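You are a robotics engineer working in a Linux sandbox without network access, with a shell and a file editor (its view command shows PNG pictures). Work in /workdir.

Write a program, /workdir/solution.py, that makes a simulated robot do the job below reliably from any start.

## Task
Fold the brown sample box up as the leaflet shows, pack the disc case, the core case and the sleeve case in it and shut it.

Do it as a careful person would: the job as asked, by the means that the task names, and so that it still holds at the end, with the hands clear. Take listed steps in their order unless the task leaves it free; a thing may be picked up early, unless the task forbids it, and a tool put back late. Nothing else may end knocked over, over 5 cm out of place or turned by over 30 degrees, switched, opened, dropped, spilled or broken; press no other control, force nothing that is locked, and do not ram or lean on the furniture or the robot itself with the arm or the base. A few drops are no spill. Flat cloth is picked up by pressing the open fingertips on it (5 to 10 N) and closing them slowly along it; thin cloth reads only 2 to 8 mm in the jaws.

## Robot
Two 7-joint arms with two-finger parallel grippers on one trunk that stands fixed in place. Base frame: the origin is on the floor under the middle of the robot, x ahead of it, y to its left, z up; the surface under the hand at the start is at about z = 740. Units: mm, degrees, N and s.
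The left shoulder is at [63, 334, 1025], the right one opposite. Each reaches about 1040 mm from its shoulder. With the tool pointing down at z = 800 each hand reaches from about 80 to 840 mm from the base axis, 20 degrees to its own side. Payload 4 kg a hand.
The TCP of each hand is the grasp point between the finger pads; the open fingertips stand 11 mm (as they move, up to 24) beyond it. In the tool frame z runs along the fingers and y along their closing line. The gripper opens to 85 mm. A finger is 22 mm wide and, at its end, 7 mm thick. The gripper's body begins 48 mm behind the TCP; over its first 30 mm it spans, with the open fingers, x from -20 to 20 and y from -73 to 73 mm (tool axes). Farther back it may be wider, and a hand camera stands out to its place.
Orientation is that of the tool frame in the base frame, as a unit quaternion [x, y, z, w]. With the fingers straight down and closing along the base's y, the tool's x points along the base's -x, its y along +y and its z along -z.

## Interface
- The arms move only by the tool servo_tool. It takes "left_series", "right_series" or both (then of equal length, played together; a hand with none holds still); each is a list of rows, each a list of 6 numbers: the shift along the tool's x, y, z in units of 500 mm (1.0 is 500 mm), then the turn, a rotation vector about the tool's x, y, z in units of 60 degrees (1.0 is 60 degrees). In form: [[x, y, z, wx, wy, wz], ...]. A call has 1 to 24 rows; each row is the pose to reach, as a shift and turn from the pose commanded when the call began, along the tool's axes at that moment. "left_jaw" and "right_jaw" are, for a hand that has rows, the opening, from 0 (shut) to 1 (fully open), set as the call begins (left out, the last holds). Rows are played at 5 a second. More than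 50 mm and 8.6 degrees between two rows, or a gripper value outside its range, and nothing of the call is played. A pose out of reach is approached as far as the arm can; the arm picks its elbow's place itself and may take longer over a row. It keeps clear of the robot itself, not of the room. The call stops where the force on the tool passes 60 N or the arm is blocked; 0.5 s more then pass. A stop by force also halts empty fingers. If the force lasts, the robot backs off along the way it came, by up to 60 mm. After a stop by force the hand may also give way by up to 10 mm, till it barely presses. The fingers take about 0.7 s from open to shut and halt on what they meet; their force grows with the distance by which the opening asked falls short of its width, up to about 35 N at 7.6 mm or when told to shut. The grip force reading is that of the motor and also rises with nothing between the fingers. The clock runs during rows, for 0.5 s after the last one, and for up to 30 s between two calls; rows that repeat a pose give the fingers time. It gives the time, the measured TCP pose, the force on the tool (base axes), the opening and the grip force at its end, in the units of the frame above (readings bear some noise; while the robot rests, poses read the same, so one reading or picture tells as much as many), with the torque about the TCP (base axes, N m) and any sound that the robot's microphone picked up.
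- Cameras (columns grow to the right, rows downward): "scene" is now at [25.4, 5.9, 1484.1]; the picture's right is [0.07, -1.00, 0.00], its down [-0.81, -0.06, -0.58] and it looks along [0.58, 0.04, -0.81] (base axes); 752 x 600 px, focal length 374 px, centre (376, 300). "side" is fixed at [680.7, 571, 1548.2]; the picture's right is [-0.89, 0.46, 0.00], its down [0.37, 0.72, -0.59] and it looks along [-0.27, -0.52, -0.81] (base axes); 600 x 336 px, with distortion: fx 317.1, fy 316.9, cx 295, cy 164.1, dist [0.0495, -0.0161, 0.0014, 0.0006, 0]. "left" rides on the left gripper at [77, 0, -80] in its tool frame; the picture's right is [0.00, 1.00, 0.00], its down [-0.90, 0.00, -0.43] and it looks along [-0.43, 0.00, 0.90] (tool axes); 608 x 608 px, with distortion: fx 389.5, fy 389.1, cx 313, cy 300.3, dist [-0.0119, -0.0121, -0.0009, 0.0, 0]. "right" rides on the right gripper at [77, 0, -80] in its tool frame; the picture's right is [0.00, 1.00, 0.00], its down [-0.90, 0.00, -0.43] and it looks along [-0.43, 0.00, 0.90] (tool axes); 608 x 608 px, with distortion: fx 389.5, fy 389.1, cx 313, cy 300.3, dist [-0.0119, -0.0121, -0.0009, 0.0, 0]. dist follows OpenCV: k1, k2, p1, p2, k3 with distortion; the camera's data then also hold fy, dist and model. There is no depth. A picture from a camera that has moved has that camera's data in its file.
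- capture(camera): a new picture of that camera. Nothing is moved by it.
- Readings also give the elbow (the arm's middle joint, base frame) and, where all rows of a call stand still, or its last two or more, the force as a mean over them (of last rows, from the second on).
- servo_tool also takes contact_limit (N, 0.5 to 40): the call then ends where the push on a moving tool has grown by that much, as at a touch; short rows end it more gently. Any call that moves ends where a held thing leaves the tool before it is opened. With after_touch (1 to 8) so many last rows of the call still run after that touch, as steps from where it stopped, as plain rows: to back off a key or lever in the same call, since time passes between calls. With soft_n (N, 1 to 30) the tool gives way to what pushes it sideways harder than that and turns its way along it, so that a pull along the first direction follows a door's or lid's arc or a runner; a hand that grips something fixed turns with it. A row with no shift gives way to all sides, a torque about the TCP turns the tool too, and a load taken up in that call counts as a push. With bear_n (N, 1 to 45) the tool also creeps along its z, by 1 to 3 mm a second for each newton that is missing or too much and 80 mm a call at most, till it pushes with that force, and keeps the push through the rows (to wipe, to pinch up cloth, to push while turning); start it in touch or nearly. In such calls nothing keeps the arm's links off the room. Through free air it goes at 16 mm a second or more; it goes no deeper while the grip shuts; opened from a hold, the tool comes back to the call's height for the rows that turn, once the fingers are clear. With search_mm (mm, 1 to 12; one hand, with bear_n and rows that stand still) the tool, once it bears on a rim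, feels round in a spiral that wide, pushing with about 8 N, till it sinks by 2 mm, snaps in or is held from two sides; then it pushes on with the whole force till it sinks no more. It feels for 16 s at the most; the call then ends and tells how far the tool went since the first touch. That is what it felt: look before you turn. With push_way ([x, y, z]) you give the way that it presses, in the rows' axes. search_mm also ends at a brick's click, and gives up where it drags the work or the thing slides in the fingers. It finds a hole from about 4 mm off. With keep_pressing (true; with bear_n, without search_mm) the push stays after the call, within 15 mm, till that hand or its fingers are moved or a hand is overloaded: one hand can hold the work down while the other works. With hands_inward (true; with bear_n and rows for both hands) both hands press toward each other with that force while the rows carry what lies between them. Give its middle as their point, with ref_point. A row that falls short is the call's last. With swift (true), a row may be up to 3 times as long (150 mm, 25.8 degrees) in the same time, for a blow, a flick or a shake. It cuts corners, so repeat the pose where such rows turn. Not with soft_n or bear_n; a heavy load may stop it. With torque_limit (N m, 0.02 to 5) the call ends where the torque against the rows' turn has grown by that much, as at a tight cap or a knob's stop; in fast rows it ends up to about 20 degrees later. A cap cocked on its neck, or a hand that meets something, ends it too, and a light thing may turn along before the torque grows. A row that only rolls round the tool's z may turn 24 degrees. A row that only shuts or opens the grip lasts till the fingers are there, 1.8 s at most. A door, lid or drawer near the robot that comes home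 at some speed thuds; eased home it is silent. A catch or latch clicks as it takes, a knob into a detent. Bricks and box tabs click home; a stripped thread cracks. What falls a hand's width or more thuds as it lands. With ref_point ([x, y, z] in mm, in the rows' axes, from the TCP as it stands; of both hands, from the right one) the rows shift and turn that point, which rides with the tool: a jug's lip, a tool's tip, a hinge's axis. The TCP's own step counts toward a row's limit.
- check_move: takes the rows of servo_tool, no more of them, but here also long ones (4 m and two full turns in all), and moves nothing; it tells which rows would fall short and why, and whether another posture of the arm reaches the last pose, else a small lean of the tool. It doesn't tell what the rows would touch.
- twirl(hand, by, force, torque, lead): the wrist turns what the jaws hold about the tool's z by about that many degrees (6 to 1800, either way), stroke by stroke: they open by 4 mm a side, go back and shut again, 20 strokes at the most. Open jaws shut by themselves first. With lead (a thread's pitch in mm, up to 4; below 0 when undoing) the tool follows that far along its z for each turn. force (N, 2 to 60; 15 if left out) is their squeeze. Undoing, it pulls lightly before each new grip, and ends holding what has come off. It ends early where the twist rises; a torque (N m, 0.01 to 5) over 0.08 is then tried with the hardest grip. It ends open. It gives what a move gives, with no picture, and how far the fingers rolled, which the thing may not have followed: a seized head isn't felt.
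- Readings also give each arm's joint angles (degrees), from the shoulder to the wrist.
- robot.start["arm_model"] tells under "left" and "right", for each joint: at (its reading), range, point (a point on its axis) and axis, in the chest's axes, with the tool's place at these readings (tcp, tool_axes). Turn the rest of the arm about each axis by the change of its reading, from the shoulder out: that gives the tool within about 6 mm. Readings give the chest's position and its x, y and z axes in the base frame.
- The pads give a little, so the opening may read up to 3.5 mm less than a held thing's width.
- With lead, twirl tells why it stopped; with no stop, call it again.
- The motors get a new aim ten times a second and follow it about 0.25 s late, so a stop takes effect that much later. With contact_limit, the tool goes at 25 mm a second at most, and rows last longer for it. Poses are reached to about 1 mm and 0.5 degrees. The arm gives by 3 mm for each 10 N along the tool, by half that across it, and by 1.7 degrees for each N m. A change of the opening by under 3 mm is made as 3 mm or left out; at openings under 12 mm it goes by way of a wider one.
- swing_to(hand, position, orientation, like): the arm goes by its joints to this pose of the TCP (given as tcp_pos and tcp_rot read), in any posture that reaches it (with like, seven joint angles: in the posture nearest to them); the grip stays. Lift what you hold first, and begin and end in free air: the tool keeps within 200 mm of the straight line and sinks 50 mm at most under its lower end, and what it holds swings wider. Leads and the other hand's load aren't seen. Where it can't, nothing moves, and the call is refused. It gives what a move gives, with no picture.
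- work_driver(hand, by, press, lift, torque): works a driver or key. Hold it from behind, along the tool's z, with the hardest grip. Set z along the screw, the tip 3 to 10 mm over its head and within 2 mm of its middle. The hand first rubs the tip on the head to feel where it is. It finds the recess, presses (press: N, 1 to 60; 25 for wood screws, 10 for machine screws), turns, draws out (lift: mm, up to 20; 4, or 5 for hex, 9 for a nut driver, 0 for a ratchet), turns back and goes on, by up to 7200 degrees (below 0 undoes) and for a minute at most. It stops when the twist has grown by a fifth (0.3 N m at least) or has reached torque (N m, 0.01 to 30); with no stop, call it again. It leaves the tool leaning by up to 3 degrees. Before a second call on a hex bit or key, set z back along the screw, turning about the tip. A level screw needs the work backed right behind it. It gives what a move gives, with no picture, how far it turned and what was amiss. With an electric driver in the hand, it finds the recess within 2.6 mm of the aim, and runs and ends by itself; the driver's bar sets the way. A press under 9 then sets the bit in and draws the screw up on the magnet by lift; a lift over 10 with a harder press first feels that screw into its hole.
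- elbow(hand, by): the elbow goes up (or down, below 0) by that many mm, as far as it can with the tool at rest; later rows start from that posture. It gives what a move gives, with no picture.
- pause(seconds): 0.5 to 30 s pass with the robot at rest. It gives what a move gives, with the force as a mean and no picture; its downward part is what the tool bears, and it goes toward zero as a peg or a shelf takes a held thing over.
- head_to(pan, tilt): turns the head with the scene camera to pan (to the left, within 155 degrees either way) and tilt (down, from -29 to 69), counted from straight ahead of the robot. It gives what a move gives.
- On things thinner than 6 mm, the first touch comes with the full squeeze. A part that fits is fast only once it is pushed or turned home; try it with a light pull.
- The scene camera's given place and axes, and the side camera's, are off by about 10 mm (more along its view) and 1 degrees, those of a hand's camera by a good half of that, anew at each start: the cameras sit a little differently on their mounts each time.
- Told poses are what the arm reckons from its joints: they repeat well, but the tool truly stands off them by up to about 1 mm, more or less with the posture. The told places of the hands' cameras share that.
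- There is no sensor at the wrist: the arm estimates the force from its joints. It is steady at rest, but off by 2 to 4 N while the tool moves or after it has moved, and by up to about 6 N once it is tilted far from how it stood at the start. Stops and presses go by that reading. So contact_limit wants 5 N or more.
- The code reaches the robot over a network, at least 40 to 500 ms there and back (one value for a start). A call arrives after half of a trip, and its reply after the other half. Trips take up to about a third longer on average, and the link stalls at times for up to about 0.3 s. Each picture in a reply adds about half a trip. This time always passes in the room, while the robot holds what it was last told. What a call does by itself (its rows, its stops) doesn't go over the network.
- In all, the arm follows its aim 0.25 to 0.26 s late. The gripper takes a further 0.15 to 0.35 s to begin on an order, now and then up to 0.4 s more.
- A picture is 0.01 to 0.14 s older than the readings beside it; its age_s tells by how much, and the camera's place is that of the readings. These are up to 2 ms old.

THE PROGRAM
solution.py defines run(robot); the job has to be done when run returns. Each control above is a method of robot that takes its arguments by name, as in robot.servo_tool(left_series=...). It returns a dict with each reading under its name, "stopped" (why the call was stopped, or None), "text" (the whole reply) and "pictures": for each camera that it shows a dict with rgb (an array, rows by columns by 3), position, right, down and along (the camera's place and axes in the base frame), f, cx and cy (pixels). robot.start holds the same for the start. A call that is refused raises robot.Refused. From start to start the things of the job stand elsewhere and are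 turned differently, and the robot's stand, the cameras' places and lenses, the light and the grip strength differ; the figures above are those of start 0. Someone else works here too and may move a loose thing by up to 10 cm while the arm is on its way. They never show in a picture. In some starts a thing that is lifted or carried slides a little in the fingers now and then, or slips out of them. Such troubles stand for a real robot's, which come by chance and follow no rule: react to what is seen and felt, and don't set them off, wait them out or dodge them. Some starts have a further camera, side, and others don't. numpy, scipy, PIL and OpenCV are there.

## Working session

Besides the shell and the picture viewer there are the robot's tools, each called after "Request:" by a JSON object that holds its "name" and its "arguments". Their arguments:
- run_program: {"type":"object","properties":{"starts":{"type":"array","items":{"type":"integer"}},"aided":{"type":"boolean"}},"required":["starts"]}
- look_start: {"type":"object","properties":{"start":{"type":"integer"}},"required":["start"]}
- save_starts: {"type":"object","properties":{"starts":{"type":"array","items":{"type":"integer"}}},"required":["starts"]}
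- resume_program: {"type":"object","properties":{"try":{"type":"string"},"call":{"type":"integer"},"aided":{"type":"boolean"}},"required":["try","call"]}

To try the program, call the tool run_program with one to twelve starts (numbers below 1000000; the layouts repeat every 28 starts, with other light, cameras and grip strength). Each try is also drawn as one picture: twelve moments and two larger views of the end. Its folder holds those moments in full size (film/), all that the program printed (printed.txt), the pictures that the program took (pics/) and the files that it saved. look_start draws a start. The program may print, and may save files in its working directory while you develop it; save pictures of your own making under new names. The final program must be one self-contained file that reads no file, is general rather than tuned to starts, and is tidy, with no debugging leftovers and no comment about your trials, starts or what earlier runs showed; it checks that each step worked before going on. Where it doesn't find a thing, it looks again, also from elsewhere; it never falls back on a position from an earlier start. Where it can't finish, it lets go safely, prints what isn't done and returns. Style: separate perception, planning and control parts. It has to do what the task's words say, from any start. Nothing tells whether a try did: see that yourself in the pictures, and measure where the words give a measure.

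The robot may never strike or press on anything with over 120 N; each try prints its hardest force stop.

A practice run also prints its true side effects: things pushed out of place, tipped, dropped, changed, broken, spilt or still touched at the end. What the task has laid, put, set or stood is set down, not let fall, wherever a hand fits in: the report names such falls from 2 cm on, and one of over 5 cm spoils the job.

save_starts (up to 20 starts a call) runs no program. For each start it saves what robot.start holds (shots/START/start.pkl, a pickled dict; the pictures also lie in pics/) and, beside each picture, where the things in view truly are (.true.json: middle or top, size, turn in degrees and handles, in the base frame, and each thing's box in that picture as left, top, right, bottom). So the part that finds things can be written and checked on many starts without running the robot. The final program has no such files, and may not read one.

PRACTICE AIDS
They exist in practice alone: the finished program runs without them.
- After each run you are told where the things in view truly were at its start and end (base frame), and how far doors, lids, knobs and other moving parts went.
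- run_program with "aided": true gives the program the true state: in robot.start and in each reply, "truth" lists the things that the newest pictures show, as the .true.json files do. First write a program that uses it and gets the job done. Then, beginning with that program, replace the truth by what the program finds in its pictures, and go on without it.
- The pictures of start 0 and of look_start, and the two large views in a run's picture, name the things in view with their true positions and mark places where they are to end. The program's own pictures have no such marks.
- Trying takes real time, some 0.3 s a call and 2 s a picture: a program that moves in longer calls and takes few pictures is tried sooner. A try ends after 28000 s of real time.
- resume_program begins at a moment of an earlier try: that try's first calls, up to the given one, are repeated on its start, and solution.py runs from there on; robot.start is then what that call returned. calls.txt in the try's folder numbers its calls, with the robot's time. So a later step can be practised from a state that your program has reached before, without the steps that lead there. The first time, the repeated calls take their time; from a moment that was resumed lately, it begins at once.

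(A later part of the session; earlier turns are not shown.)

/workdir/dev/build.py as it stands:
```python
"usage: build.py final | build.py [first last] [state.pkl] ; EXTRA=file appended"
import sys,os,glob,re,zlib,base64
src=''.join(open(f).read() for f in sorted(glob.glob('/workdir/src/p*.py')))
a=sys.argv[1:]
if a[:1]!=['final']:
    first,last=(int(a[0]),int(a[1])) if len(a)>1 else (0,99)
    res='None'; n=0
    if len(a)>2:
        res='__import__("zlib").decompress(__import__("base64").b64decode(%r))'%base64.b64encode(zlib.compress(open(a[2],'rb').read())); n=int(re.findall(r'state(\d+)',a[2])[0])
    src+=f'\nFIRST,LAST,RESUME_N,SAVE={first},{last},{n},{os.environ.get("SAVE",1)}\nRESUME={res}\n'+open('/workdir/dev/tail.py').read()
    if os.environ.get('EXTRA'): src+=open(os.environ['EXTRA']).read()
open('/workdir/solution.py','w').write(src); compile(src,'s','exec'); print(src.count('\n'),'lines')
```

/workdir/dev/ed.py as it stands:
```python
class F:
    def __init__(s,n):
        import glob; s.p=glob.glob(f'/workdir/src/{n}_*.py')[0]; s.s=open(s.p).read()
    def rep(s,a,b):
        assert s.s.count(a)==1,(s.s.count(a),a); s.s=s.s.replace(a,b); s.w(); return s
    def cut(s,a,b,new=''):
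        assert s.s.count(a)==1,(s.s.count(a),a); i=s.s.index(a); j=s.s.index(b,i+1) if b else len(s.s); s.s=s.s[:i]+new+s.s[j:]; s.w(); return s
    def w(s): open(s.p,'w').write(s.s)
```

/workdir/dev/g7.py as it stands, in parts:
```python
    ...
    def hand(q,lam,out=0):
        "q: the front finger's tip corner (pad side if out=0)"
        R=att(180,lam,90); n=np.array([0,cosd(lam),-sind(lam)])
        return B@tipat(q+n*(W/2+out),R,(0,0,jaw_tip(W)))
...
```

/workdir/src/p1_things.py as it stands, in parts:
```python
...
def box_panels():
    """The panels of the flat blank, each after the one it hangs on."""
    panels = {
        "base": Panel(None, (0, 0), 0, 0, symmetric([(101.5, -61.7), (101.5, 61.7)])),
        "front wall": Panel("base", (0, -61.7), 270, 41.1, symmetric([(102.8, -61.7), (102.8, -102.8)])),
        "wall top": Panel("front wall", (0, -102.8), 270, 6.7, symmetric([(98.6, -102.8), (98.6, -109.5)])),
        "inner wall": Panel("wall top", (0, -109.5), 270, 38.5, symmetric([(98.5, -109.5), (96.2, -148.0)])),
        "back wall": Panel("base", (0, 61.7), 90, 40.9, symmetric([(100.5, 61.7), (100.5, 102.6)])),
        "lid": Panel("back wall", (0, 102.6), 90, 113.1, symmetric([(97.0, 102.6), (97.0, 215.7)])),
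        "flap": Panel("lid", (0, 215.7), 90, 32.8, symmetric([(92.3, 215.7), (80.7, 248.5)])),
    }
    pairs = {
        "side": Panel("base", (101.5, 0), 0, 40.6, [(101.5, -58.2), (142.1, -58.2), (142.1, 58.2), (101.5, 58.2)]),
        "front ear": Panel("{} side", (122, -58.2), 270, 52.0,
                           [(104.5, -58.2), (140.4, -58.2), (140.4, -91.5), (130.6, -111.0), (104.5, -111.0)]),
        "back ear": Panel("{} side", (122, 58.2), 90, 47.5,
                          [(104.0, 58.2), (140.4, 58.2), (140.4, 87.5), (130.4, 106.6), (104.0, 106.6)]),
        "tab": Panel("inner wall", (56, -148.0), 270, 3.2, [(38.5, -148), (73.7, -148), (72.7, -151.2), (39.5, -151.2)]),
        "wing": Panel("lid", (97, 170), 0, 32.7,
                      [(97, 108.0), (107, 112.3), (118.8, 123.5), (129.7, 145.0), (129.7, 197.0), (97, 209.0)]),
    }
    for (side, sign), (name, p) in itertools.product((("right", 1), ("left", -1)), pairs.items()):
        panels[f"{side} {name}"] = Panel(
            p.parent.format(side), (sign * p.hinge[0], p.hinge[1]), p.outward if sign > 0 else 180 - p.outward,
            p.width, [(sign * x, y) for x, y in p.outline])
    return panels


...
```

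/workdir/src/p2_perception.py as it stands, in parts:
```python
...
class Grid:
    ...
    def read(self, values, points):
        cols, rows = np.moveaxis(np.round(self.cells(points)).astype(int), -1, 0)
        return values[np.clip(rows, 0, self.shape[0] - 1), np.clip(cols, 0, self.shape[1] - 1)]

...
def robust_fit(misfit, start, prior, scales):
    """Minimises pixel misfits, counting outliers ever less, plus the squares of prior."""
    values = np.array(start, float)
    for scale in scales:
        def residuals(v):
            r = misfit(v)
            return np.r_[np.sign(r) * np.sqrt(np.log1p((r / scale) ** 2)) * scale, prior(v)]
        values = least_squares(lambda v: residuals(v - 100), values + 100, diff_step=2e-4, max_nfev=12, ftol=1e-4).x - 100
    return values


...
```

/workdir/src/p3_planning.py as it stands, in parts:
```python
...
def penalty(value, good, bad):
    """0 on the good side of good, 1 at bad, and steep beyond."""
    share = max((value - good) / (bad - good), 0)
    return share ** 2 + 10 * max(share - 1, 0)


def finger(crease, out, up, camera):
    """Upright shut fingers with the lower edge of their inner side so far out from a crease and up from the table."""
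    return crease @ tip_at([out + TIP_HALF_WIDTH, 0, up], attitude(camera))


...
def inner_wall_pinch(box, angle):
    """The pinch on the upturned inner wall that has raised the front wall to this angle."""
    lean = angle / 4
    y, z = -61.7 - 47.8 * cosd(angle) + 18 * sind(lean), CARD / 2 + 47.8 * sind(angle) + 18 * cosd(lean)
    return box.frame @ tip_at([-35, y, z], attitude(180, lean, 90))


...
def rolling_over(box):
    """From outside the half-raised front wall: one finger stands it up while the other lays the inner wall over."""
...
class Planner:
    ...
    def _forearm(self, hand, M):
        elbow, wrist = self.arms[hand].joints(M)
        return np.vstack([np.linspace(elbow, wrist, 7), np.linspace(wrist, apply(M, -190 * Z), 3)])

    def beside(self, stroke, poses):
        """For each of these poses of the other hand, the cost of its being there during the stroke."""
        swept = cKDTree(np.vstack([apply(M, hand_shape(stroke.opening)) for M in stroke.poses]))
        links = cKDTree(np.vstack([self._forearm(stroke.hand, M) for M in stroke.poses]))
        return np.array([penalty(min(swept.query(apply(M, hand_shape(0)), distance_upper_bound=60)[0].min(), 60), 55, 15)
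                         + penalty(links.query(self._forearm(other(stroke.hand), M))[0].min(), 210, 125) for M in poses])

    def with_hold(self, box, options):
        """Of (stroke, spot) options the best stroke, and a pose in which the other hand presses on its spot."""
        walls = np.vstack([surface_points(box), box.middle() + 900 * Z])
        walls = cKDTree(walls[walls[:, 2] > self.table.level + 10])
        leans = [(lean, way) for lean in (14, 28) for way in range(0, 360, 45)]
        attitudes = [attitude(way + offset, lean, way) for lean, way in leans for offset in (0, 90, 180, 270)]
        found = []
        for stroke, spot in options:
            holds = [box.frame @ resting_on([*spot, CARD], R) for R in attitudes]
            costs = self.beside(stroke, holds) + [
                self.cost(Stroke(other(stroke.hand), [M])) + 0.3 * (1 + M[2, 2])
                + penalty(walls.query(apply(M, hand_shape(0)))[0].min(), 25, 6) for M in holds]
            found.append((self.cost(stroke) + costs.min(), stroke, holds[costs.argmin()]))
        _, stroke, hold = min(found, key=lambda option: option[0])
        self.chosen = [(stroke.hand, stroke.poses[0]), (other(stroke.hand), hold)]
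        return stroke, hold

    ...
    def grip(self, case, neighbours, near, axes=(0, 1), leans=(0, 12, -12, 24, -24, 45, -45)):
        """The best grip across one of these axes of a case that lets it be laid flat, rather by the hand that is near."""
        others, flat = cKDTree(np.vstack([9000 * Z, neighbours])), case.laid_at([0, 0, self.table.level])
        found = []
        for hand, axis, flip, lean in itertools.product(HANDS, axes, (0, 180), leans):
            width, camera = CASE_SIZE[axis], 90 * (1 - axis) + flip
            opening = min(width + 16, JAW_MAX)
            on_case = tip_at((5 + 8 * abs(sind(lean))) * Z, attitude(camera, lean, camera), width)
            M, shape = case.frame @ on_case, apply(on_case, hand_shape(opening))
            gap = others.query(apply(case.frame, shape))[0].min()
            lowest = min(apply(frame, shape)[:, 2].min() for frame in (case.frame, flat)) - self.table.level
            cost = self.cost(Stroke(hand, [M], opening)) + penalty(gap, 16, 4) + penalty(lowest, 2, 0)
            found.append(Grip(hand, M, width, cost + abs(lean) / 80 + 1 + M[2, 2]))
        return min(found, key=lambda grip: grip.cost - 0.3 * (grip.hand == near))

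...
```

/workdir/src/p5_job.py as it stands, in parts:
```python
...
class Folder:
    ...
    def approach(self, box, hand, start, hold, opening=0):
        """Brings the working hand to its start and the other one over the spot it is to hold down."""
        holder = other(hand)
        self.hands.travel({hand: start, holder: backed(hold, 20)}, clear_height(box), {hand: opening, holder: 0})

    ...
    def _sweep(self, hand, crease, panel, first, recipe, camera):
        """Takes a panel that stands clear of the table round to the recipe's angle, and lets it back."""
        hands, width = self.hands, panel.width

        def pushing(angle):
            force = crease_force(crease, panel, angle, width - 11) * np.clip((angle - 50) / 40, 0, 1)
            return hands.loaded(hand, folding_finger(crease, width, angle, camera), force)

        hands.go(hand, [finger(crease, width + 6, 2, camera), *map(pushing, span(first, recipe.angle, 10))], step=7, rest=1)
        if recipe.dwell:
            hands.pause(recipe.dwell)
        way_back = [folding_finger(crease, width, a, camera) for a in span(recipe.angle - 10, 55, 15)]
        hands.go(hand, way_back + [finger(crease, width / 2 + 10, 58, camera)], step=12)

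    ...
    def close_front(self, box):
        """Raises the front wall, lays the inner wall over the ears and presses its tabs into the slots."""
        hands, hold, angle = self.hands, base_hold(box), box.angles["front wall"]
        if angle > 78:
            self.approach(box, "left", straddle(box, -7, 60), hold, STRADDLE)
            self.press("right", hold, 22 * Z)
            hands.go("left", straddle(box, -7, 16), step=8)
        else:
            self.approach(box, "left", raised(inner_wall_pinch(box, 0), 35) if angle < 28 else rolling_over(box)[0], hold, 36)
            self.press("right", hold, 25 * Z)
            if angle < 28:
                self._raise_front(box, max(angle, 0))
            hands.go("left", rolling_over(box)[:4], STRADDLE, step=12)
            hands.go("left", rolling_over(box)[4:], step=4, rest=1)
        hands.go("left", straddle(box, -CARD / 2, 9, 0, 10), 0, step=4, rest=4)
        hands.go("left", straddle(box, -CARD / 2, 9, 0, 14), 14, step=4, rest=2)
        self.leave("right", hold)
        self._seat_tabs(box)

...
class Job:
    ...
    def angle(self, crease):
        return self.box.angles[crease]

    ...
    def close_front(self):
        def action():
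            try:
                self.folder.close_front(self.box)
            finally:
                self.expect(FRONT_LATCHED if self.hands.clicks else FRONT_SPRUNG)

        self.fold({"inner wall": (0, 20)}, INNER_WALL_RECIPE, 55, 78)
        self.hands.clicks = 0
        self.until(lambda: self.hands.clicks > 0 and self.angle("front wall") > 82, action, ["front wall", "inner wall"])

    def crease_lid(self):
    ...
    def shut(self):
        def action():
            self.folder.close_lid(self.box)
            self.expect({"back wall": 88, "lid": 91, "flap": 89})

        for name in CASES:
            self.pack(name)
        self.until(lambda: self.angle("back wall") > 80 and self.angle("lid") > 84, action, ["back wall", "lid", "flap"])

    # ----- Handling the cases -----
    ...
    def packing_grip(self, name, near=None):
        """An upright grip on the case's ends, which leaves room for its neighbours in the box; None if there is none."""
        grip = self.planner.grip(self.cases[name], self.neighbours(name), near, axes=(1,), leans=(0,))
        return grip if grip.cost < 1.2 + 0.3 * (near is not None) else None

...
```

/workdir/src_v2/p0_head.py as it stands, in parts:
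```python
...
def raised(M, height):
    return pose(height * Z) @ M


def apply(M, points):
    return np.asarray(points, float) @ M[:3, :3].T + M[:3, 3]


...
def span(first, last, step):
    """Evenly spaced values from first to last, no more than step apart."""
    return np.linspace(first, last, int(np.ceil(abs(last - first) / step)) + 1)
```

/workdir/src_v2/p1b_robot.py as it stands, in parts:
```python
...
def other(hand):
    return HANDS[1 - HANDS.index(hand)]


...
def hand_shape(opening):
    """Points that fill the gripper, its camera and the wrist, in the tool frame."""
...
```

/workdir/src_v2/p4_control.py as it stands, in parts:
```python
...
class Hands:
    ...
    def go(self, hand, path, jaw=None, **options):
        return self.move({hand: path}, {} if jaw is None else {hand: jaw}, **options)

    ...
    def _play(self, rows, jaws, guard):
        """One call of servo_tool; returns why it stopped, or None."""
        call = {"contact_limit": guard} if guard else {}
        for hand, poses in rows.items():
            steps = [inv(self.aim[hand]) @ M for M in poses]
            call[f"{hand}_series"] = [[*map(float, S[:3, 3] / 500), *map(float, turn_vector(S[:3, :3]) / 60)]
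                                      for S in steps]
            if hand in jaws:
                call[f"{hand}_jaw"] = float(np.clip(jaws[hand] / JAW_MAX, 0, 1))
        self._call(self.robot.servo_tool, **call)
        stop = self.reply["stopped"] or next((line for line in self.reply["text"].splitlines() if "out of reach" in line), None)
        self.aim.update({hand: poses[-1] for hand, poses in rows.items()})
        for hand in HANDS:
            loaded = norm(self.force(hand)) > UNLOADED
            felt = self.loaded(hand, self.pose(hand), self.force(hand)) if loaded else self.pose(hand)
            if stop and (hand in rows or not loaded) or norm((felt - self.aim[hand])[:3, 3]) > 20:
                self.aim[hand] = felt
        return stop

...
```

```bash
cd /workdir && python3 - <<'E'
exec(open('/workdir/dev/ed.py').read())
F('p1').rep('''270, 3.2, [(38.5, -148), (73.7''','''270, 3.2,
                     [(38.5, -148), (73.7''')
F('p2').rep('''        values = least_squares(lambda v: residuals(v - 100), values + 100, diff_step=2e-4, max_nfev=12, ftol=1e-4).x - 100
''','''        # The offset keeps the solver's relative steps from vanishing for values near zero.
        fit = least_squares(lambda v: residuals(v - 100), values + 100, diff_step=2e-4, max_nfev=12, ftol=1e-4)
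        values = fit.x - 100
''')
F('p3').cut('''        return np.array([penalty(min(swept''','''    def with_hold''','''
        def cost(M):
            hand_gap = min(swept.query(apply(M, hand_shape(0)), distance_upper_bound=60)[0].min(), 60)
            arm_gap = links.query(self._forearm(other(stroke.hand), M))[0].min()
            return penalty(hand_gap, 55, 15) + penalty(arm_gap, 210, 125)

        return np.array([cost(M) for M in poses])

''').rep('''The best grip across one of these axes of a case that lets it be laid flat, rather by the hand that is near.''','''The best grip across one of these axes that lets a case be laid flat, if it can be by the near hand.''')
F('p4').rep('''        stop = self.reply["stopped"] or next((line for line in self.reply["text"].splitlines() if "out of reach" in line), None)
''','''        short = (line for line in self.reply["text"].splitlines() if "out of reach" in line)
        stop = self.reply["stopped"] or next(short, None)
''')
F('p5').rep('''        hands.go(hand, [finger(crease, width + 6, 2, camera), *map(pushing, span(first, recipe.angle, 10))], step=7, rest=1)
''','''        way_round = [pushing(a) for a in span(first, recipe.angle, 10)]
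        hands.go(hand, [finger(crease, width + 6, 2, camera), *way_round], step=7, rest=1)
''').rep('''            self.approach(box, "left", raised(inner_wall_pinch(box, 0), 35) if angle < 28 else rolling_over(box)[0], hold, 36)
''','''            start = raised(inner_wall_pinch(box, 0), 35) if angle < 28 else rolling_over(box)[0]
            self.approach(box, "left", start, hold, 36)
''').rep('''self.angle("front wall") > 82, action, ["front wall", "inner wall"])''','''self.angle("front wall") > 82, action,
                   ["front wall", "inner wall"])''').rep('''self.angle("lid") > 84, action, ["back wall", "lid", "flap"])''','''self.angle("lid") > 84, action,
                   ["back wall", "lid", "flap"])''').rep('''An upright grip on the case's ends, which leaves room for its neighbours in the box; None if there is none.''','''An upright grip on the case's ends, which leaves room for its neighbours in the box, or None.''')
E
awk 'length>120 {print FILENAME":"FNR": "$0}' src/*.py; python3 dev/build.py
```

```text
1931 lines
```

Request:
{"name": "run_program", "arguments": {"starts": [2016,2017,2018,2019,2020,2022,2023,2024], "aided": false}}

```text
start 2016: the program ran to its end; ended at 634 s after 279 calls; force stops 0; side effects: none; picture: runs/060_start2016/film.png
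truly, at the start (base frame, mm): brown sample box middle [555.0, 137.0, 741.0], turned 159.0 degrees; disc case middle [445.0, 342.0, 750.0], turned 67.0 degrees; brown sample box inside top [554.0, 135.0, 743.0], turned 159.0 degrees; core case middle [683.0, 338.0, 750.0], turned 27.0 degrees; sleeve case middle [471.0, -199.0, 750.0], turned -52.0 degrees; brown sample box right lid wing middle [392.0, 27.0, 741.0], turned to 0.0 degrees (shut 90.0, open 0.0); brown sample box lid flap middle [471.0, -79.0, 741.0], turned to 0.0 degrees (shut 90.0, open 0.0); brown sample box right front ear middle [472.0, 259.0, 741.0], turned to -0.0 degrees (shut 90.0, open 0.0); brown sample box lid middle [498.0, -12.0, 741.0], turned to -0.0 degrees (shut 90.0, open 0.0); brown sample box right back ear middle [412.0, 105.0, 741.0], turned to 0.0 degrees (shut 90.0, open 0.0); brown sample box right side middle [441.0, 181.0, 741.0], turned to 0.0 degrees (shut 90.0, open 0.0); brown sample box back wall middle [525.0, 60.0, 741.0], turned to -0.0 degrees (shut 90.0, open 0.0); brown sample box wall top middle [593.0, 236.0, 741.0], turned to -0.0 degrees (shut 90.0, open 0.0); brown sample box inner wall middle [602.0, 258.0, 741.0], turned to 0.0 degrees (shut 90.0, open 0.0); brown sample box front wall middle [585.0, 214.0, 741.0], turned to -0.0 degrees (shut 90.0, open 0.0); brown sample box left lid wing middle [601.0, -54.0, 741.0], turned to 0.0 degrees (shut 90.0, open 0.0)
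truly, at the end (base frame, mm): brown sample box middle [464.0, 57.0, 741.0], turned -180.0 degrees; disc case middle [523.0, 52.0, 753.0], turned 0.0 degrees; brown sample box inside top [464.0, 55.0, 743.0], turned -180.0 degrees; core case middle [464.0, 52.0, 753.0], turned 0.0 degrees; sleeve case middle [413.0, 53.0, 753.0], turned 0.0 degrees
truly, parts that move: brown sample box right lid wing turns from 90 (shut) to 0 (open) degrees: 0 at the start, 0 to 172 on the way, 96.7 at the end; brown sample box lid flap turns from 90 (shut) to 0 (open) degrees: 0 at the start, 0 to 104.7 on the way, 86.4 at the end; brown sample box right front ear turns from 90 (shut) to 0 (open) degrees: -0 at the start, -23.6 to 156.1 on the way, 89.5 at the end; brown sample box lid turns from 90 (shut) to 0 (open) degrees: -0 at the start, -0.5 to 93.3 on the way, 93.3 at the end; brown sample box right back ear turns from 90 (shut) to 0 (open) degrees: 0 at the start, -23.6 to 160.7 on the way, 89.6 at the end; brown sample box right side turns from 90 (shut) to 0 (open) degrees: 0 at the start, 0 to 144.3 on the way, 88.5 at the end; brown sample box back wall turns from 90 (shut) to 0 (open) degrees: -0 at the start, -0.2 to 90.6 on the way, 88.1 at the end; brown sample box wall top turns from 90 (shut) to 0 (open) degrees: -0 at the start, -0 to 89.3 on the way, 81 at the end
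The box is folded, packed and shut.

start 2017: the program ran to its end; ended at 831 s after 321 calls; force stops 0; side effects: none; picture: runs/060_start2017/film.png
truly, at the start (base frame, mm): brown sample box middle [428.0, -18.0, 741.0], turned -81.0 degrees; disc case middle [665.0, 195.0, 750.0], turned 33.0 degrees; brown sample box inside top [430.0, -18.0, 743.0], turned -81.0 degrees; core case middle [500.0, 371.0, 750.0], turned 167.0 degrees; sleeve case middle [469.0, -322.0, 750.0], turned 177.0 degrees; brown sample box right back ear middle [528.0, -125.0, 741.0], turned to 0.0 degrees (shut 90.0, open 0.0); brown sample box right side middle [448.0, -139.0, 741.0], turned to 0.0 degrees (shut 90.0, open 0.0); brown sample box right lid wing middle [606.0, -102.0, 741.0], turned to 0.0 degrees (shut 90.0, open 0.0); brown sample box back wall middle [509.0, -5.0, 741.0], turned to -0.0 degrees (shut 90.0, open 0.0); brown sample box right front ear middle [365.0, -152.0, 741.0], turned to 0.0 degrees (shut 90.0, open 0.0); brown sample box lid middle [585.0, 8.0, 741.0], turned to -0.0 degrees (shut 90.0, open 0.0); brown sample box left back ear middle [489.0, 115.0, 741.0], turned to 0.0 degrees (shut 90.0, open 0.0); brown sample box front wall middle [347.0, -32.0, 741.0], turned to -0.0 degrees (shut 90.0, open 0.0); brown sample box lid flap middle [657.0, 20.0, 741.0], turned to 0.0 degrees (shut 90.0, open 0.0); brown sample box left lid wing middle [569.0, 119.0, 741.0], turned to 0.0 degrees (shut 90.0, open 0.0); brown sample box wall top middle [323.0, -35.0, 741.0], turned to -0.0 degrees (shut 90.0, open 0.0)
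truly, at the end (base frame, mm): brown sample box middle [454.0, 63.0, 741.0], turned 180.0 degrees; disc case middle [509.0, 59.0, 753.0], turned -1.0 degrees; brown sample box inside top [454.0, 61.0, 743.0], turned 180.0 degrees; core case middle [456.0, 59.0, 753.0], turned 180.0 degrees; sleeve case middle [400.0, 58.0, 753.0], turned 180.0 degrees
truly, parts that move: brown sample box right back ear turns from 90 (shut) to 0 (open) degrees: 0 at the start, -26.2 to 159.9 on the way, 89.3 at the end; brown sample box right side turns from 90 (shut) to 0 (open) degrees: 0 at the start, 0 to 145.3 on the way, 89.7 at the end; brown sample box right lid wing turns from 90 (shut) to 0 (open) degrees: 0 at the start, 0 to 172 on the way, 97.2 at the end; brown sample box back wall turns from 90 (shut) to 0 (open) degrees: -0 at the start, -0.3 to 90.6 on the way, 87.2 at the end; brown sample box right front ear turns from 90 (shut) to 0 (open) degrees: 0 at the start, -26.2 to 157.4 on the way, 89.5 at the end; brown sample box lid turns from 90 (shut) to 0 (open) degrees: -0 at the start, -0 to 96 on the way, 96 at the end; brown sample box left back ear turns from 90 (shut) to 0 (open) degrees: 0 at the start, -14.6 to 160 on the way, 89.3 at the end; brown sample box front wall turns from 90 (shut) to 0 (open) degrees: -0 at the start, -0.1 to 90.6 on the way, 89.5 at the end
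Stopped, because it did not hold. Not done: shutting the lid.

start 2018: the program ran to its end; ended at 621 s after 280 calls; force stops 0; side effects: none; picture: runs/060_start2018/film.png
truly, at the start (base frame, mm): brown sample box middle [457.0, -13.0, 741.0], turned -60.0 degrees; disc case middle [325.0, 316.0, 750.0], turned -46.0 degrees; brown sample box inside top [459.0, -12.0, 743.0], turned -60.0 degrees; core case middle [490.0, 245.0, 750.0], turned 148.0 degrees; sleeve case middle [486.0, -241.0, 750.0], turned -131.0 degrees; brown sample box right front ear middle [445.0, -160.0, 741.0], turned to -0.0 degrees (shut 90.0, open 0.0); brown sample box right side middle [518.0, -119.0, 741.0], turned to 0.0 degrees (shut 90.0, open 0.0); brown sample box front wall middle [386.0, -54.0, 741.0], turned to -0.0 degrees (shut 90.0, open 0.0); brown sample box wall top middle [365.0, -66.0, 741.0], turned to -0.0 degrees (shut 90.0, open 0.0); brown sample box inner wall middle [345.0, -77.0, 741.0], turned to 0.0 degrees (shut 90.0, open 0.0); brown sample box left lid wing middle [542.0, 165.0, 741.0], turned to 0.0 degrees (shut 90.0, open 0.0); brown sample box right back ear middle [589.0, -78.0, 741.0], turned to 0.0 degrees (shut 90.0, open 0.0); brown sample box left back ear middle [467.0, 133.0, 741.0], turned to 0.0 degrees (shut 90.0, open 0.0); brown sample box back wall middle [529.0, 28.0, 741.0], turned to -0.0 degrees (shut 90.0, open 0.0); brown sample box left front ear middle [324.0, 51.0, 741.0], turned to -0.0 degrees (shut 90.0, open 0.0); brown sample box left side middle [397.0, 93.0, 741.0], turned to 0.0 degrees (shut 90.0, open 0.0)
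truly, at the end (base frame, mm): brown sample box middle [428.0, 53.0, 741.0], turned 179.0 degrees; disc case middle [483.0, 46.0, 753.0], turned -1.0 degrees; brown sample box inside top [428.0, 51.0, 743.0], turned 179.0 degrees; core case middle [428.0, 47.0, 753.0], turned 179.0 degrees; sleeve case middle [375.0, 48.0, 753.0], turned 179.0 degrees
truly, parts that move: brown sample box right front ear turns from 90 (shut) to 0 (open) degrees: -0 at the start, -22.3 to 158.7 on the way, 89.5 at the end; brown sample box right side turns from 90 (shut) to 0 (open) degrees: 0 at the start, 0 to 143.8 on the way, 88.5 at the end; brown sample box front wall turns from 90 (shut) to 0 (open) degrees: -0 at the start, -0.1 to 90.7 on the way, 89.4 at the end; brown sample box wall top turns from 90 (shut) to 0 (open) degrees: -0 at the start, -0 to 89.1 on the way, 79.4 at the end; brown sample box inner wall turns from 90 (shut) to 0 (open) degrees: 0 at the start, 0 to 133.3 on the way, 99.5 at the end; brown sample box left lid wing turns from 90 (shut) to 0 (open) degrees: 0 at the start, 0 to 172 on the way, 96.2 at the end; brown sample box right back ear turns from 90 (shut) to 0 (open) degrees: 0 at the start, -22.2 to 160.2 on the way, 89.3 at the end; brown sample box left back ear turns from 90 (shut) to 0 (open) degrees: 0 at the start, -17.8 to 158.9 on the way, 89.3 at the end
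The box is folded, packed and shut.

start 2019: the program ran to its end; ended at 668 s after 265 calls; force stops 0; side effects: none; picture: runs/060_start2019/film.png
truly, at the start (base frame, mm): brown sample box middle [622.0, 48.0, 741.0], turned 88.0 degrees; disc case middle [379.0, 373.0, 750.0], turned 71.0 degrees; brown sample box inside top [620.0, 48.0, 743.0], turned 88.0 degrees; core case middle [607.0, 266.0, 750.0], turned 144.0 degrees; sleeve case middle [391.0, -277.0, 750.0], turned 142.0 degrees; brown sample box left back ear middle [537.0, -71.0, 741.0], turned to 0.0 degrees (shut 90.0, open 0.0); brown sample box left lid wing middle [457.0, -59.0, 741.0], turned to 0.0 degrees (shut 90.0, open 0.0); brown sample box left side middle [618.0, -74.0, 741.0], turned to 0.0 degrees (shut 90.0, open 0.0); brown sample box back wall middle [540.0, 50.0, 741.0], turned to -0.0 degrees (shut 90.0, open 0.0); brown sample box right lid wing middle [464.0, 165.0, 741.0], turned to 0.0 degrees (shut 90.0, open 0.0); brown sample box left front ear middle [702.0, -77.0, 741.0], turned to -0.0 degrees (shut 90.0, open 0.0); brown sample box right back ear middle [545.0, 172.0, 741.0], turned to 0.0 degrees (shut 90.0, open 0.0); brown sample box lid middle [463.0, 53.0, 741.0], turned to -0.0 degrees (shut 90.0, open 0.0); brown sample box lid flap middle [390.0, 55.0, 741.0], turned to 0.0 degrees (shut 90.0, open 0.0); brown sample box right side middle [626.0, 170.0, 741.0], turned to 0.0 degrees (shut 90.0, open 0.0); brown sample box front wall middle [704.0, 45.0, 741.0], turned to -0.0 degrees (shut 90.0, open 0.0)
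truly, at the end (base frame, mm): brown sample box middle [463.0, 56.0, 741.0], turned 179.0 degrees; disc case middle [519.0, 50.0, 753.0], turned -1.0 degrees; brown sample box inside top [463.0, 54.0, 743.0], turned 179.0 degrees; core case middle [464.0, 50.0, 753.0], turned 179.0 degrees; sleeve case middle [408.0, 51.0, 753.0], turned 179.0 degrees
truly, parts that move: brown sample box left back ear turns from 90 (shut) to 0 (open) degrees: 0 at the start, -16.8 to 158.7 on the way, 89.3 at the end; brown sample box left lid wing turns from 90 (shut) to 0 (open) degrees: 0 at the start, 0 to 172 on the way, 96.5 at the end; brown sample box left side turns from 90 (shut) to 0 (open) degrees: 0 at the start, 0 to 141.9 on the way, 89.5 at the end; brown sample box back wall turns from 90 (shut) to 0 (open) degrees: -0 at the start, -0.3 to 90.6 on the way, 87.9 at the end; brown sample box right lid wing turns from 90 (shut) to 0 (open) degrees: 0 at the start, 0 to 172 on the way, 97.3 at the end; brown sample box left front ear turns from 90 (shut) to 0 (open) degrees: -0 at the start, -16.8 to 156.4 on the way, 89.5 at the end; brown sample box right back ear turns from 90 (shut) to 0 (open) degrees: 0 at the start, -20.8 to 159.4 on the way, 89.5 at the end; brown sample box lid turns from 90 (shut) to 0 (open) degrees: -0 at the start, -0.1 to 94.6 on the way, 94.6 at the end
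The box is folded, packed and shut.

start 2020: the program ran to its end; ended at 598 s after 254 calls; force stops 0; side effects: none; picture: runs/060_start2020/film.png
truly, at the start (base frame, mm): brown sample box middle [445.0, -46.0, 741.0], turned 19.0 degrees; disc case middle [323.0, 283.0, 750.0], turned -57.0 degrees; brown sample box inside top [445.0, -45.0, 743.0], turned 19.0 degrees; core case middle [548.0, 286.0, 750.0], turned 43.0 degrees; sleeve case middle [500.0, -374.0, 750.0], turned -140.0 degrees; brown sample box inner wall middle [487.0, -169.0, 741.0], turned to 0.0 degrees (shut 90.0, open 0.0); brown sample box wall top middle [479.0, -147.0, 741.0], turned to -0.0 degrees (shut 90.0, open 0.0); brown sample box front wall middle [472.0, -124.0, 741.0], turned to -0.0 degrees (shut 90.0, open 0.0); brown sample box right lid wing middle [499.0, 143.0, 741.0], turned to 0.0 degrees (shut 90.0, open 0.0); brown sample box left front ear middle [357.0, -165.0, 741.0], turned to -0.0 degrees (shut 90.0, open 0.0); brown sample box right front ear middle [588.0, -86.0, 741.0], turned to -0.0 degrees (shut 90.0, open 0.0); brown sample box lid flap middle [371.0, 173.0, 741.0], turned to 0.0 degrees (shut 90.0, open 0.0); brown sample box right back ear middle [534.0, 70.0, 741.0], turned to 0.0 degrees (shut 90.0, open 0.0); brown sample box lid middle [394.0, 105.0, 741.0], turned to -0.0 degrees (shut 90.0, open 0.0); brown sample box left side middle [330.0, -85.0, 741.0], turned to 0.0 degrees (shut 90.0, open 0.0); brown sample box back wall middle [419.0, 32.0, 741.0], turned to -0.0 degrees (shut 90.0, open 0.0)
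truly, at the end (base frame, mm): brown sample box middle [430.0, 52.0, 741.0], turned 180.0 degrees; disc case middle [485.0, 46.0, 753.0], turned -180.0 degrees; brown sample box inside top [430.0, 51.0, 743.0], turned 180.0 degrees; sleeve case middle [375.0, 47.0, 753.0], turned 179.0 degrees
truly, parts that move: brown sample box inner wall turns from 90 (shut) to 0 (open) degrees: 0 at the start, 0 to 133.6 on the way, 99 at the end; brown sample box wall top turns from 90 (shut) to 0 (open) degrees: -0 at the start, -0 to 88.8 on the way, 79.9 at the end; brown sample box front wall turns from 90 (shut) to 0 (open) degrees: -0 at the start, -0.1 to 90.7 on the way, 89.4 at the end; brown sample box right lid wing turns from 90 (shut) to 0 (open) degrees: 0 at the start, 0 to 172 on the way, 96.5 at the end; brown sample box left front ear turns from 90 (shut) to 0 (open) degrees: -0 at the start, -23.1 to 156.7 on the way, 89.5 at the end; brown sample box right front ear turns from 90 (shut) to 0 (open) degrees: -0 at the start, -23.9 to 156.3 on the way, 89.5 at the end; brown sample box lid flap turns from 90 (shut) to 0 (open) degrees: 0 at the start, 0 to 100.6 on the way, 85.8 at the end; brown sample box right back ear turns from 90 (shut) to 0 (open) degrees: 0 at the start, -23.8 to 160.7 on the way, 89.4 at the end
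The box is folded, packed and shut.

start 2022: the program ran to its end; ended at 690 s after 320 calls; force stops 0; side effects: none; picture: runs/060_start2022/film.png
truly, at the start (base frame, mm): brown sample box middle [348.0, 76.0, 741.0], turned -14.0 degrees; disc case middle [456.0, 408.0, 750.0], turned 172.0 degrees; brown sample box inside top [349.0, 78.0, 743.0], turned -14.0 degrees; core case middle [285.0, 386.0, 750.0], turned -11.0 degrees; sleeve case middle [279.0, -160.0, 750.0], turned -61.0 degrees; brown sample box front wall middle [329.0, -4.0, 741.0], turned to -0.0 degrees (shut 90.0, open 0.0); brown sample box wall top middle [323.0, -27.0, 741.0], turned to -0.0 degrees (shut 90.0, open 0.0); brown sample box right side middle [467.0, 47.0, 741.0], turned to 0.0 degrees (shut 90.0, open 0.0); brown sample box right front ear middle [447.0, -35.0, 741.0], turned to -0.0 degrees (shut 90.0, open 0.0); brown sample box inner wall middle [317.0, -50.0, 741.0], turned to 0.0 degrees (shut 90.0, open 0.0); brown sample box back wall middle [368.0, 156.0, 741.0], turned to -0.0 degrees (shut 90.0, open 0.0); brown sample box right back ear middle [486.0, 126.0, 741.0], turned to 0.0 degrees (shut 90.0, open 0.0); brown sample box left side middle [230.0, 105.0, 741.0], turned to 0.0 degrees (shut 90.0, open 0.0); brown sample box left front ear middle [210.0, 23.0, 741.0], turned to -0.0 degrees (shut 90.0, open 0.0); brown sample box left back ear middle [249.0, 184.0, 741.0], turned to 0.0 degrees (shut 90.0, open 0.0); brown sample box lid middle [386.0, 231.0, 741.0], turned to -0.0 degrees (shut 90.0, open 0.0)
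truly, at the end (base frame, mm): brown sample box middle [366.0, 76.0, 741.0], turned 176.0 degrees; disc case middle [421.0, 67.0, 753.0], turned 176.0 degrees; brown sample box inside top [366.0, 75.0, 743.0], turned 176.0 degrees; core case middle [366.0, 71.0, 753.0], turned -4.0 degrees; sleeve case middle [311.0, 74.0, 753.0], turned -4.0 degrees
truly, parts that move: brown sample box front wall turns from 90 (shut) to 0 (open) degrees: -0 at the start, -0.1 to 90.6 on the way, 89.4 at the end; brown sample box wall top turns from 90 (shut) to 0 (open) degrees: -0 at the start, -0 to 89.1 on the way, 78.3 at the end; brown sample box right side turns from 90 (shut) to 0 (open) degrees: 0 at the start, 0 to 144.7 on the way, 89.5 at the end; brown sample box right front ear turns from 90 (shut) to 0 (open) degrees: -0 at the start, -24.7 to 158.4 on the way, 89.5 at the end; brown sample box inner wall turns from 90 (shut) to 0 (open) degrees: 0 at the start, 0 to 133 on the way, 100.6 at the end; brown sample box back wall turns from 90 (shut) to 0 (open) degrees: -0 at the start, -0.4 to 90.6 on the way, 87.9 at the end; brown sample box right back ear turns from 90 (shut) to 0 (open) degrees: 0 at the start, -24.7 to 161.4 on the way, 90.6 at the end; brown sample box left side turns from 90 (shut) to 0 (open) degrees: 0 at the start, 0 to 143.4 on the way, 89.4 at the end
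The box is folded, packed and shut.

start 2023: the program ran to its end; ended at 707 s after 267 calls; force stops 0; side effects: none; picture: runs/060_start2023/film.png
truly, at the start (base frame, mm): brown sample box middle [574.0, -38.0, 741.0], turned -31.0 degrees; disc case middle [378.0, 293.0, 750.0], turned -108.0 degrees; brown sample box inside top [575.0, -37.0, 743.0], turned -31.0 degrees; core case middle [630.0, 333.0, 750.0], turned -145.0 degrees; sleeve case middle [381.0, -139.0, 750.0], turned 35.0 degrees; brown sample box inner wall middle [508.0, -150.0, 741.0], turned to 0.0 degrees (shut 90.0, open 0.0); brown sample box wall top middle [520.0, -129.0, 741.0], turned to -0.0 degrees (shut 90.0, open 0.0); brown sample box left front ear middle [427.0, -48.0, 741.0], turned to -0.0 degrees (shut 90.0, open 0.0); brown sample box front wall middle [532.0, -109.0, 741.0], turned to -0.0 degrees (shut 90.0, open 0.0); brown sample box left side middle [469.0, 24.0, 741.0], turned to 0.0 degrees (shut 90.0, open 0.0); brown sample box left lid wing middle [561.0, 158.0, 741.0], turned to 0.0 degrees (shut 90.0, open 0.0); brown sample box right front ear middle [637.0, -172.0, 741.0], turned to -0.0 degrees (shut 90.0, open 0.0); brown sample box left back ear middle [511.0, 94.0, 741.0], turned to 0.0 degrees (shut 90.0, open 0.0); brown sample box right side middle [680.0, -100.0, 741.0], turned to 0.0 degrees (shut 90.0, open 0.0); brown sample box back wall middle [616.0, 33.0, 741.0], turned to -0.0 degrees (shut 90.0, open 0.0); brown sample box lid flap middle [693.0, 161.0, 741.0], turned to 0.0 degrees (shut 90.0, open 0.0)
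truly, at the end (base frame, mm): brown sample box middle [464.0, 53.0, 741.0], turned 179.0 degrees; disc case middle [518.0, 46.0, 753.0], turned 179.0 degrees; brown sample box inside top [464.0, 51.0, 743.0], turned 179.0 degrees; core case middle [464.0, 47.0, 753.0], turned 179.0 degrees; sleeve case middle [409.0, 47.0, 753.0], turned 0.0 degrees
truly, parts that move: brown sample box inner wall turns from 90 (shut) to 0 (open) degrees: 0 at the start, 0 to 136.4 on the way, 101.3 at the end; brown sample box wall top turns from 90 (shut) to 0 (open) degrees: -0 at the start, -0 to 87.5 on the way, 77.5 at the end; brown sample box left front ear turns from 90 (shut) to 0 (open) degrees: -0 at the start, -20.3 to 156.2 on the way, 89.5 at the end; brown sample box front wall turns from 90 (shut) to 0 (open) degrees: -0 at the start, -0.1 to 90.7 on the way, 89.4 at the end; brown sample box left side turns from 90 (shut) to 0 (open) degrees: 0 at the start, 0 to 143.1 on the way, 89.6 at the end; brown sample box left lid wing turns from 90 (shut) to 0 (open) degrees: 0 at the start, 0 to 172 on the way, 96.8 at the end; brown sample box right front ear turns from 90 (shut) to 0 (open) degrees: -0 at the start, -20.8 to 159.2 on the way, 89.5 at the end; brown sample box left back ear turns from 90 (shut) to 0 (open) degrees: 0 at the start, -20.2 to 155.7 on the way, 89.3 at the end
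The box is folded, packed and shut.

start 2024: the program ran to its end; ended at 855 s after 430 calls; force stops 0; side effects: none; picture: runs/060_start2024/film.png
truly, at the start (base frame, mm): brown sample box middle [439.0, -11.0, 741.0], turned -112.0 degrees; disc case middle [413.0, 205.0, 750.0], turned -142.0 degrees; brown sample box inside top [441.0, -12.0, 743.0], turned -112.0 degrees; core case middle [747.0, 169.0, 750.0], turned 98.0 degrees; sleeve case middle [467.0, -248.0, 750.0], turned 66.0 degrees; brown sample box right lid wing middle [547.0, -176.0, 741.0], turned to 0.0 degrees (shut 90.0, open 0.0); brown sample box right back ear middle [469.0, -155.0, 741.0], turned to 0.0 degrees (shut 90.0, open 0.0); brown sample box right side middle [393.0, -124.0, 741.0], turned to 0.0 degrees (shut 90.0, open 0.0); brown sample box lid middle [587.0, -71.0, 741.0], turned to -0.0 degrees (shut 90.0, open 0.0); brown sample box back wall middle [516.0, -42.0, 741.0], turned to -0.0 degrees (shut 90.0, open 0.0); brown sample box lid flap middle [654.0, -99.0, 741.0], turned to 0.0 degrees (shut 90.0, open 0.0); brown sample box left front ear middle [408.0, 133.0, 741.0], turned to -0.0 degrees (shut 90.0, open 0.0); brown sample box left side middle [486.0, 102.0, 741.0], turned to 0.0 degrees (shut 90.0, open 0.0); brown sample box right front ear middle [316.0, -92.0, 741.0], turned to -0.0 degrees (shut 90.0, open 0.0); brown sample box left back ear middle [561.0, 71.0, 741.0], turned to 0.0 degrees (shut 90.0, open 0.0); brown sample box front wall middle [363.0, 20.0, 741.0], turned to -0.0 degrees (shut 90.0, open 0.0)
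truly, at the end (base frame, mm): brown sample box middle [466.0, 57.0, 741.0], turned -180.0 degrees; disc case middle [521.0, 53.0, 753.0], turned -180.0 degrees; brown sample box inside top [466.0, 56.0, 743.0], turned -180.0 degrees; core case middle [747.0, 169.0, 750.0], turned 98.0 degrees; sleeve case middle [461.0, -304.0, 750.0], turned 66.0 degrees
truly, parts that move: brown sample box right lid wing turns from 90 (shut) to 0 (open) degrees: 0 at the start, 0 to 172 on the way, 98.1 at the end; brown sample box right back ear turns from 90 (shut) to 0 (open) degrees: 0 at the start, -26.4 to 158.6 on the way, 83.1 at the end; brown sample box right side turns from 90 (shut) to 0 (open) degrees: 0 at the start, 0 to 145.4 on the way, 88.2 at the end; brown sample box lid turns from 90 (shut) to 0 (open) degrees: -0 at the start, -0.1 to 30.1 on the way, 13 at the end; brown sample box back wall turns from 90 (shut) to 0 (open) degrees: -0 at the start, -0.3 to 74.5 on the way, 38.2 at the end; brown sample box lid flap turns from 90 (shut) to 0 (open) degrees: 0 at the start, 0 to 100.3 on the way, 49.8 at the end; brown sample box left front ear turns from 90 (shut) to 0 (open) degrees: -0 at the start, -22.6 to 158.9 on the way, 89.5 at the end; brown sample box left side turns from 90 (shut) to 0 (open) degrees: 0 at the start, 0 to 144 on the way, 88.7 at the end
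Stopped, because left hand out of reach, approached as far as the arm can: row 1 (row 1: joint 4 at its end (1 is at the shoulder); short by 5.0 mm and 1.0 degrees). Not done: packing the core case; packing the sleeve case; shutting the lid.
```

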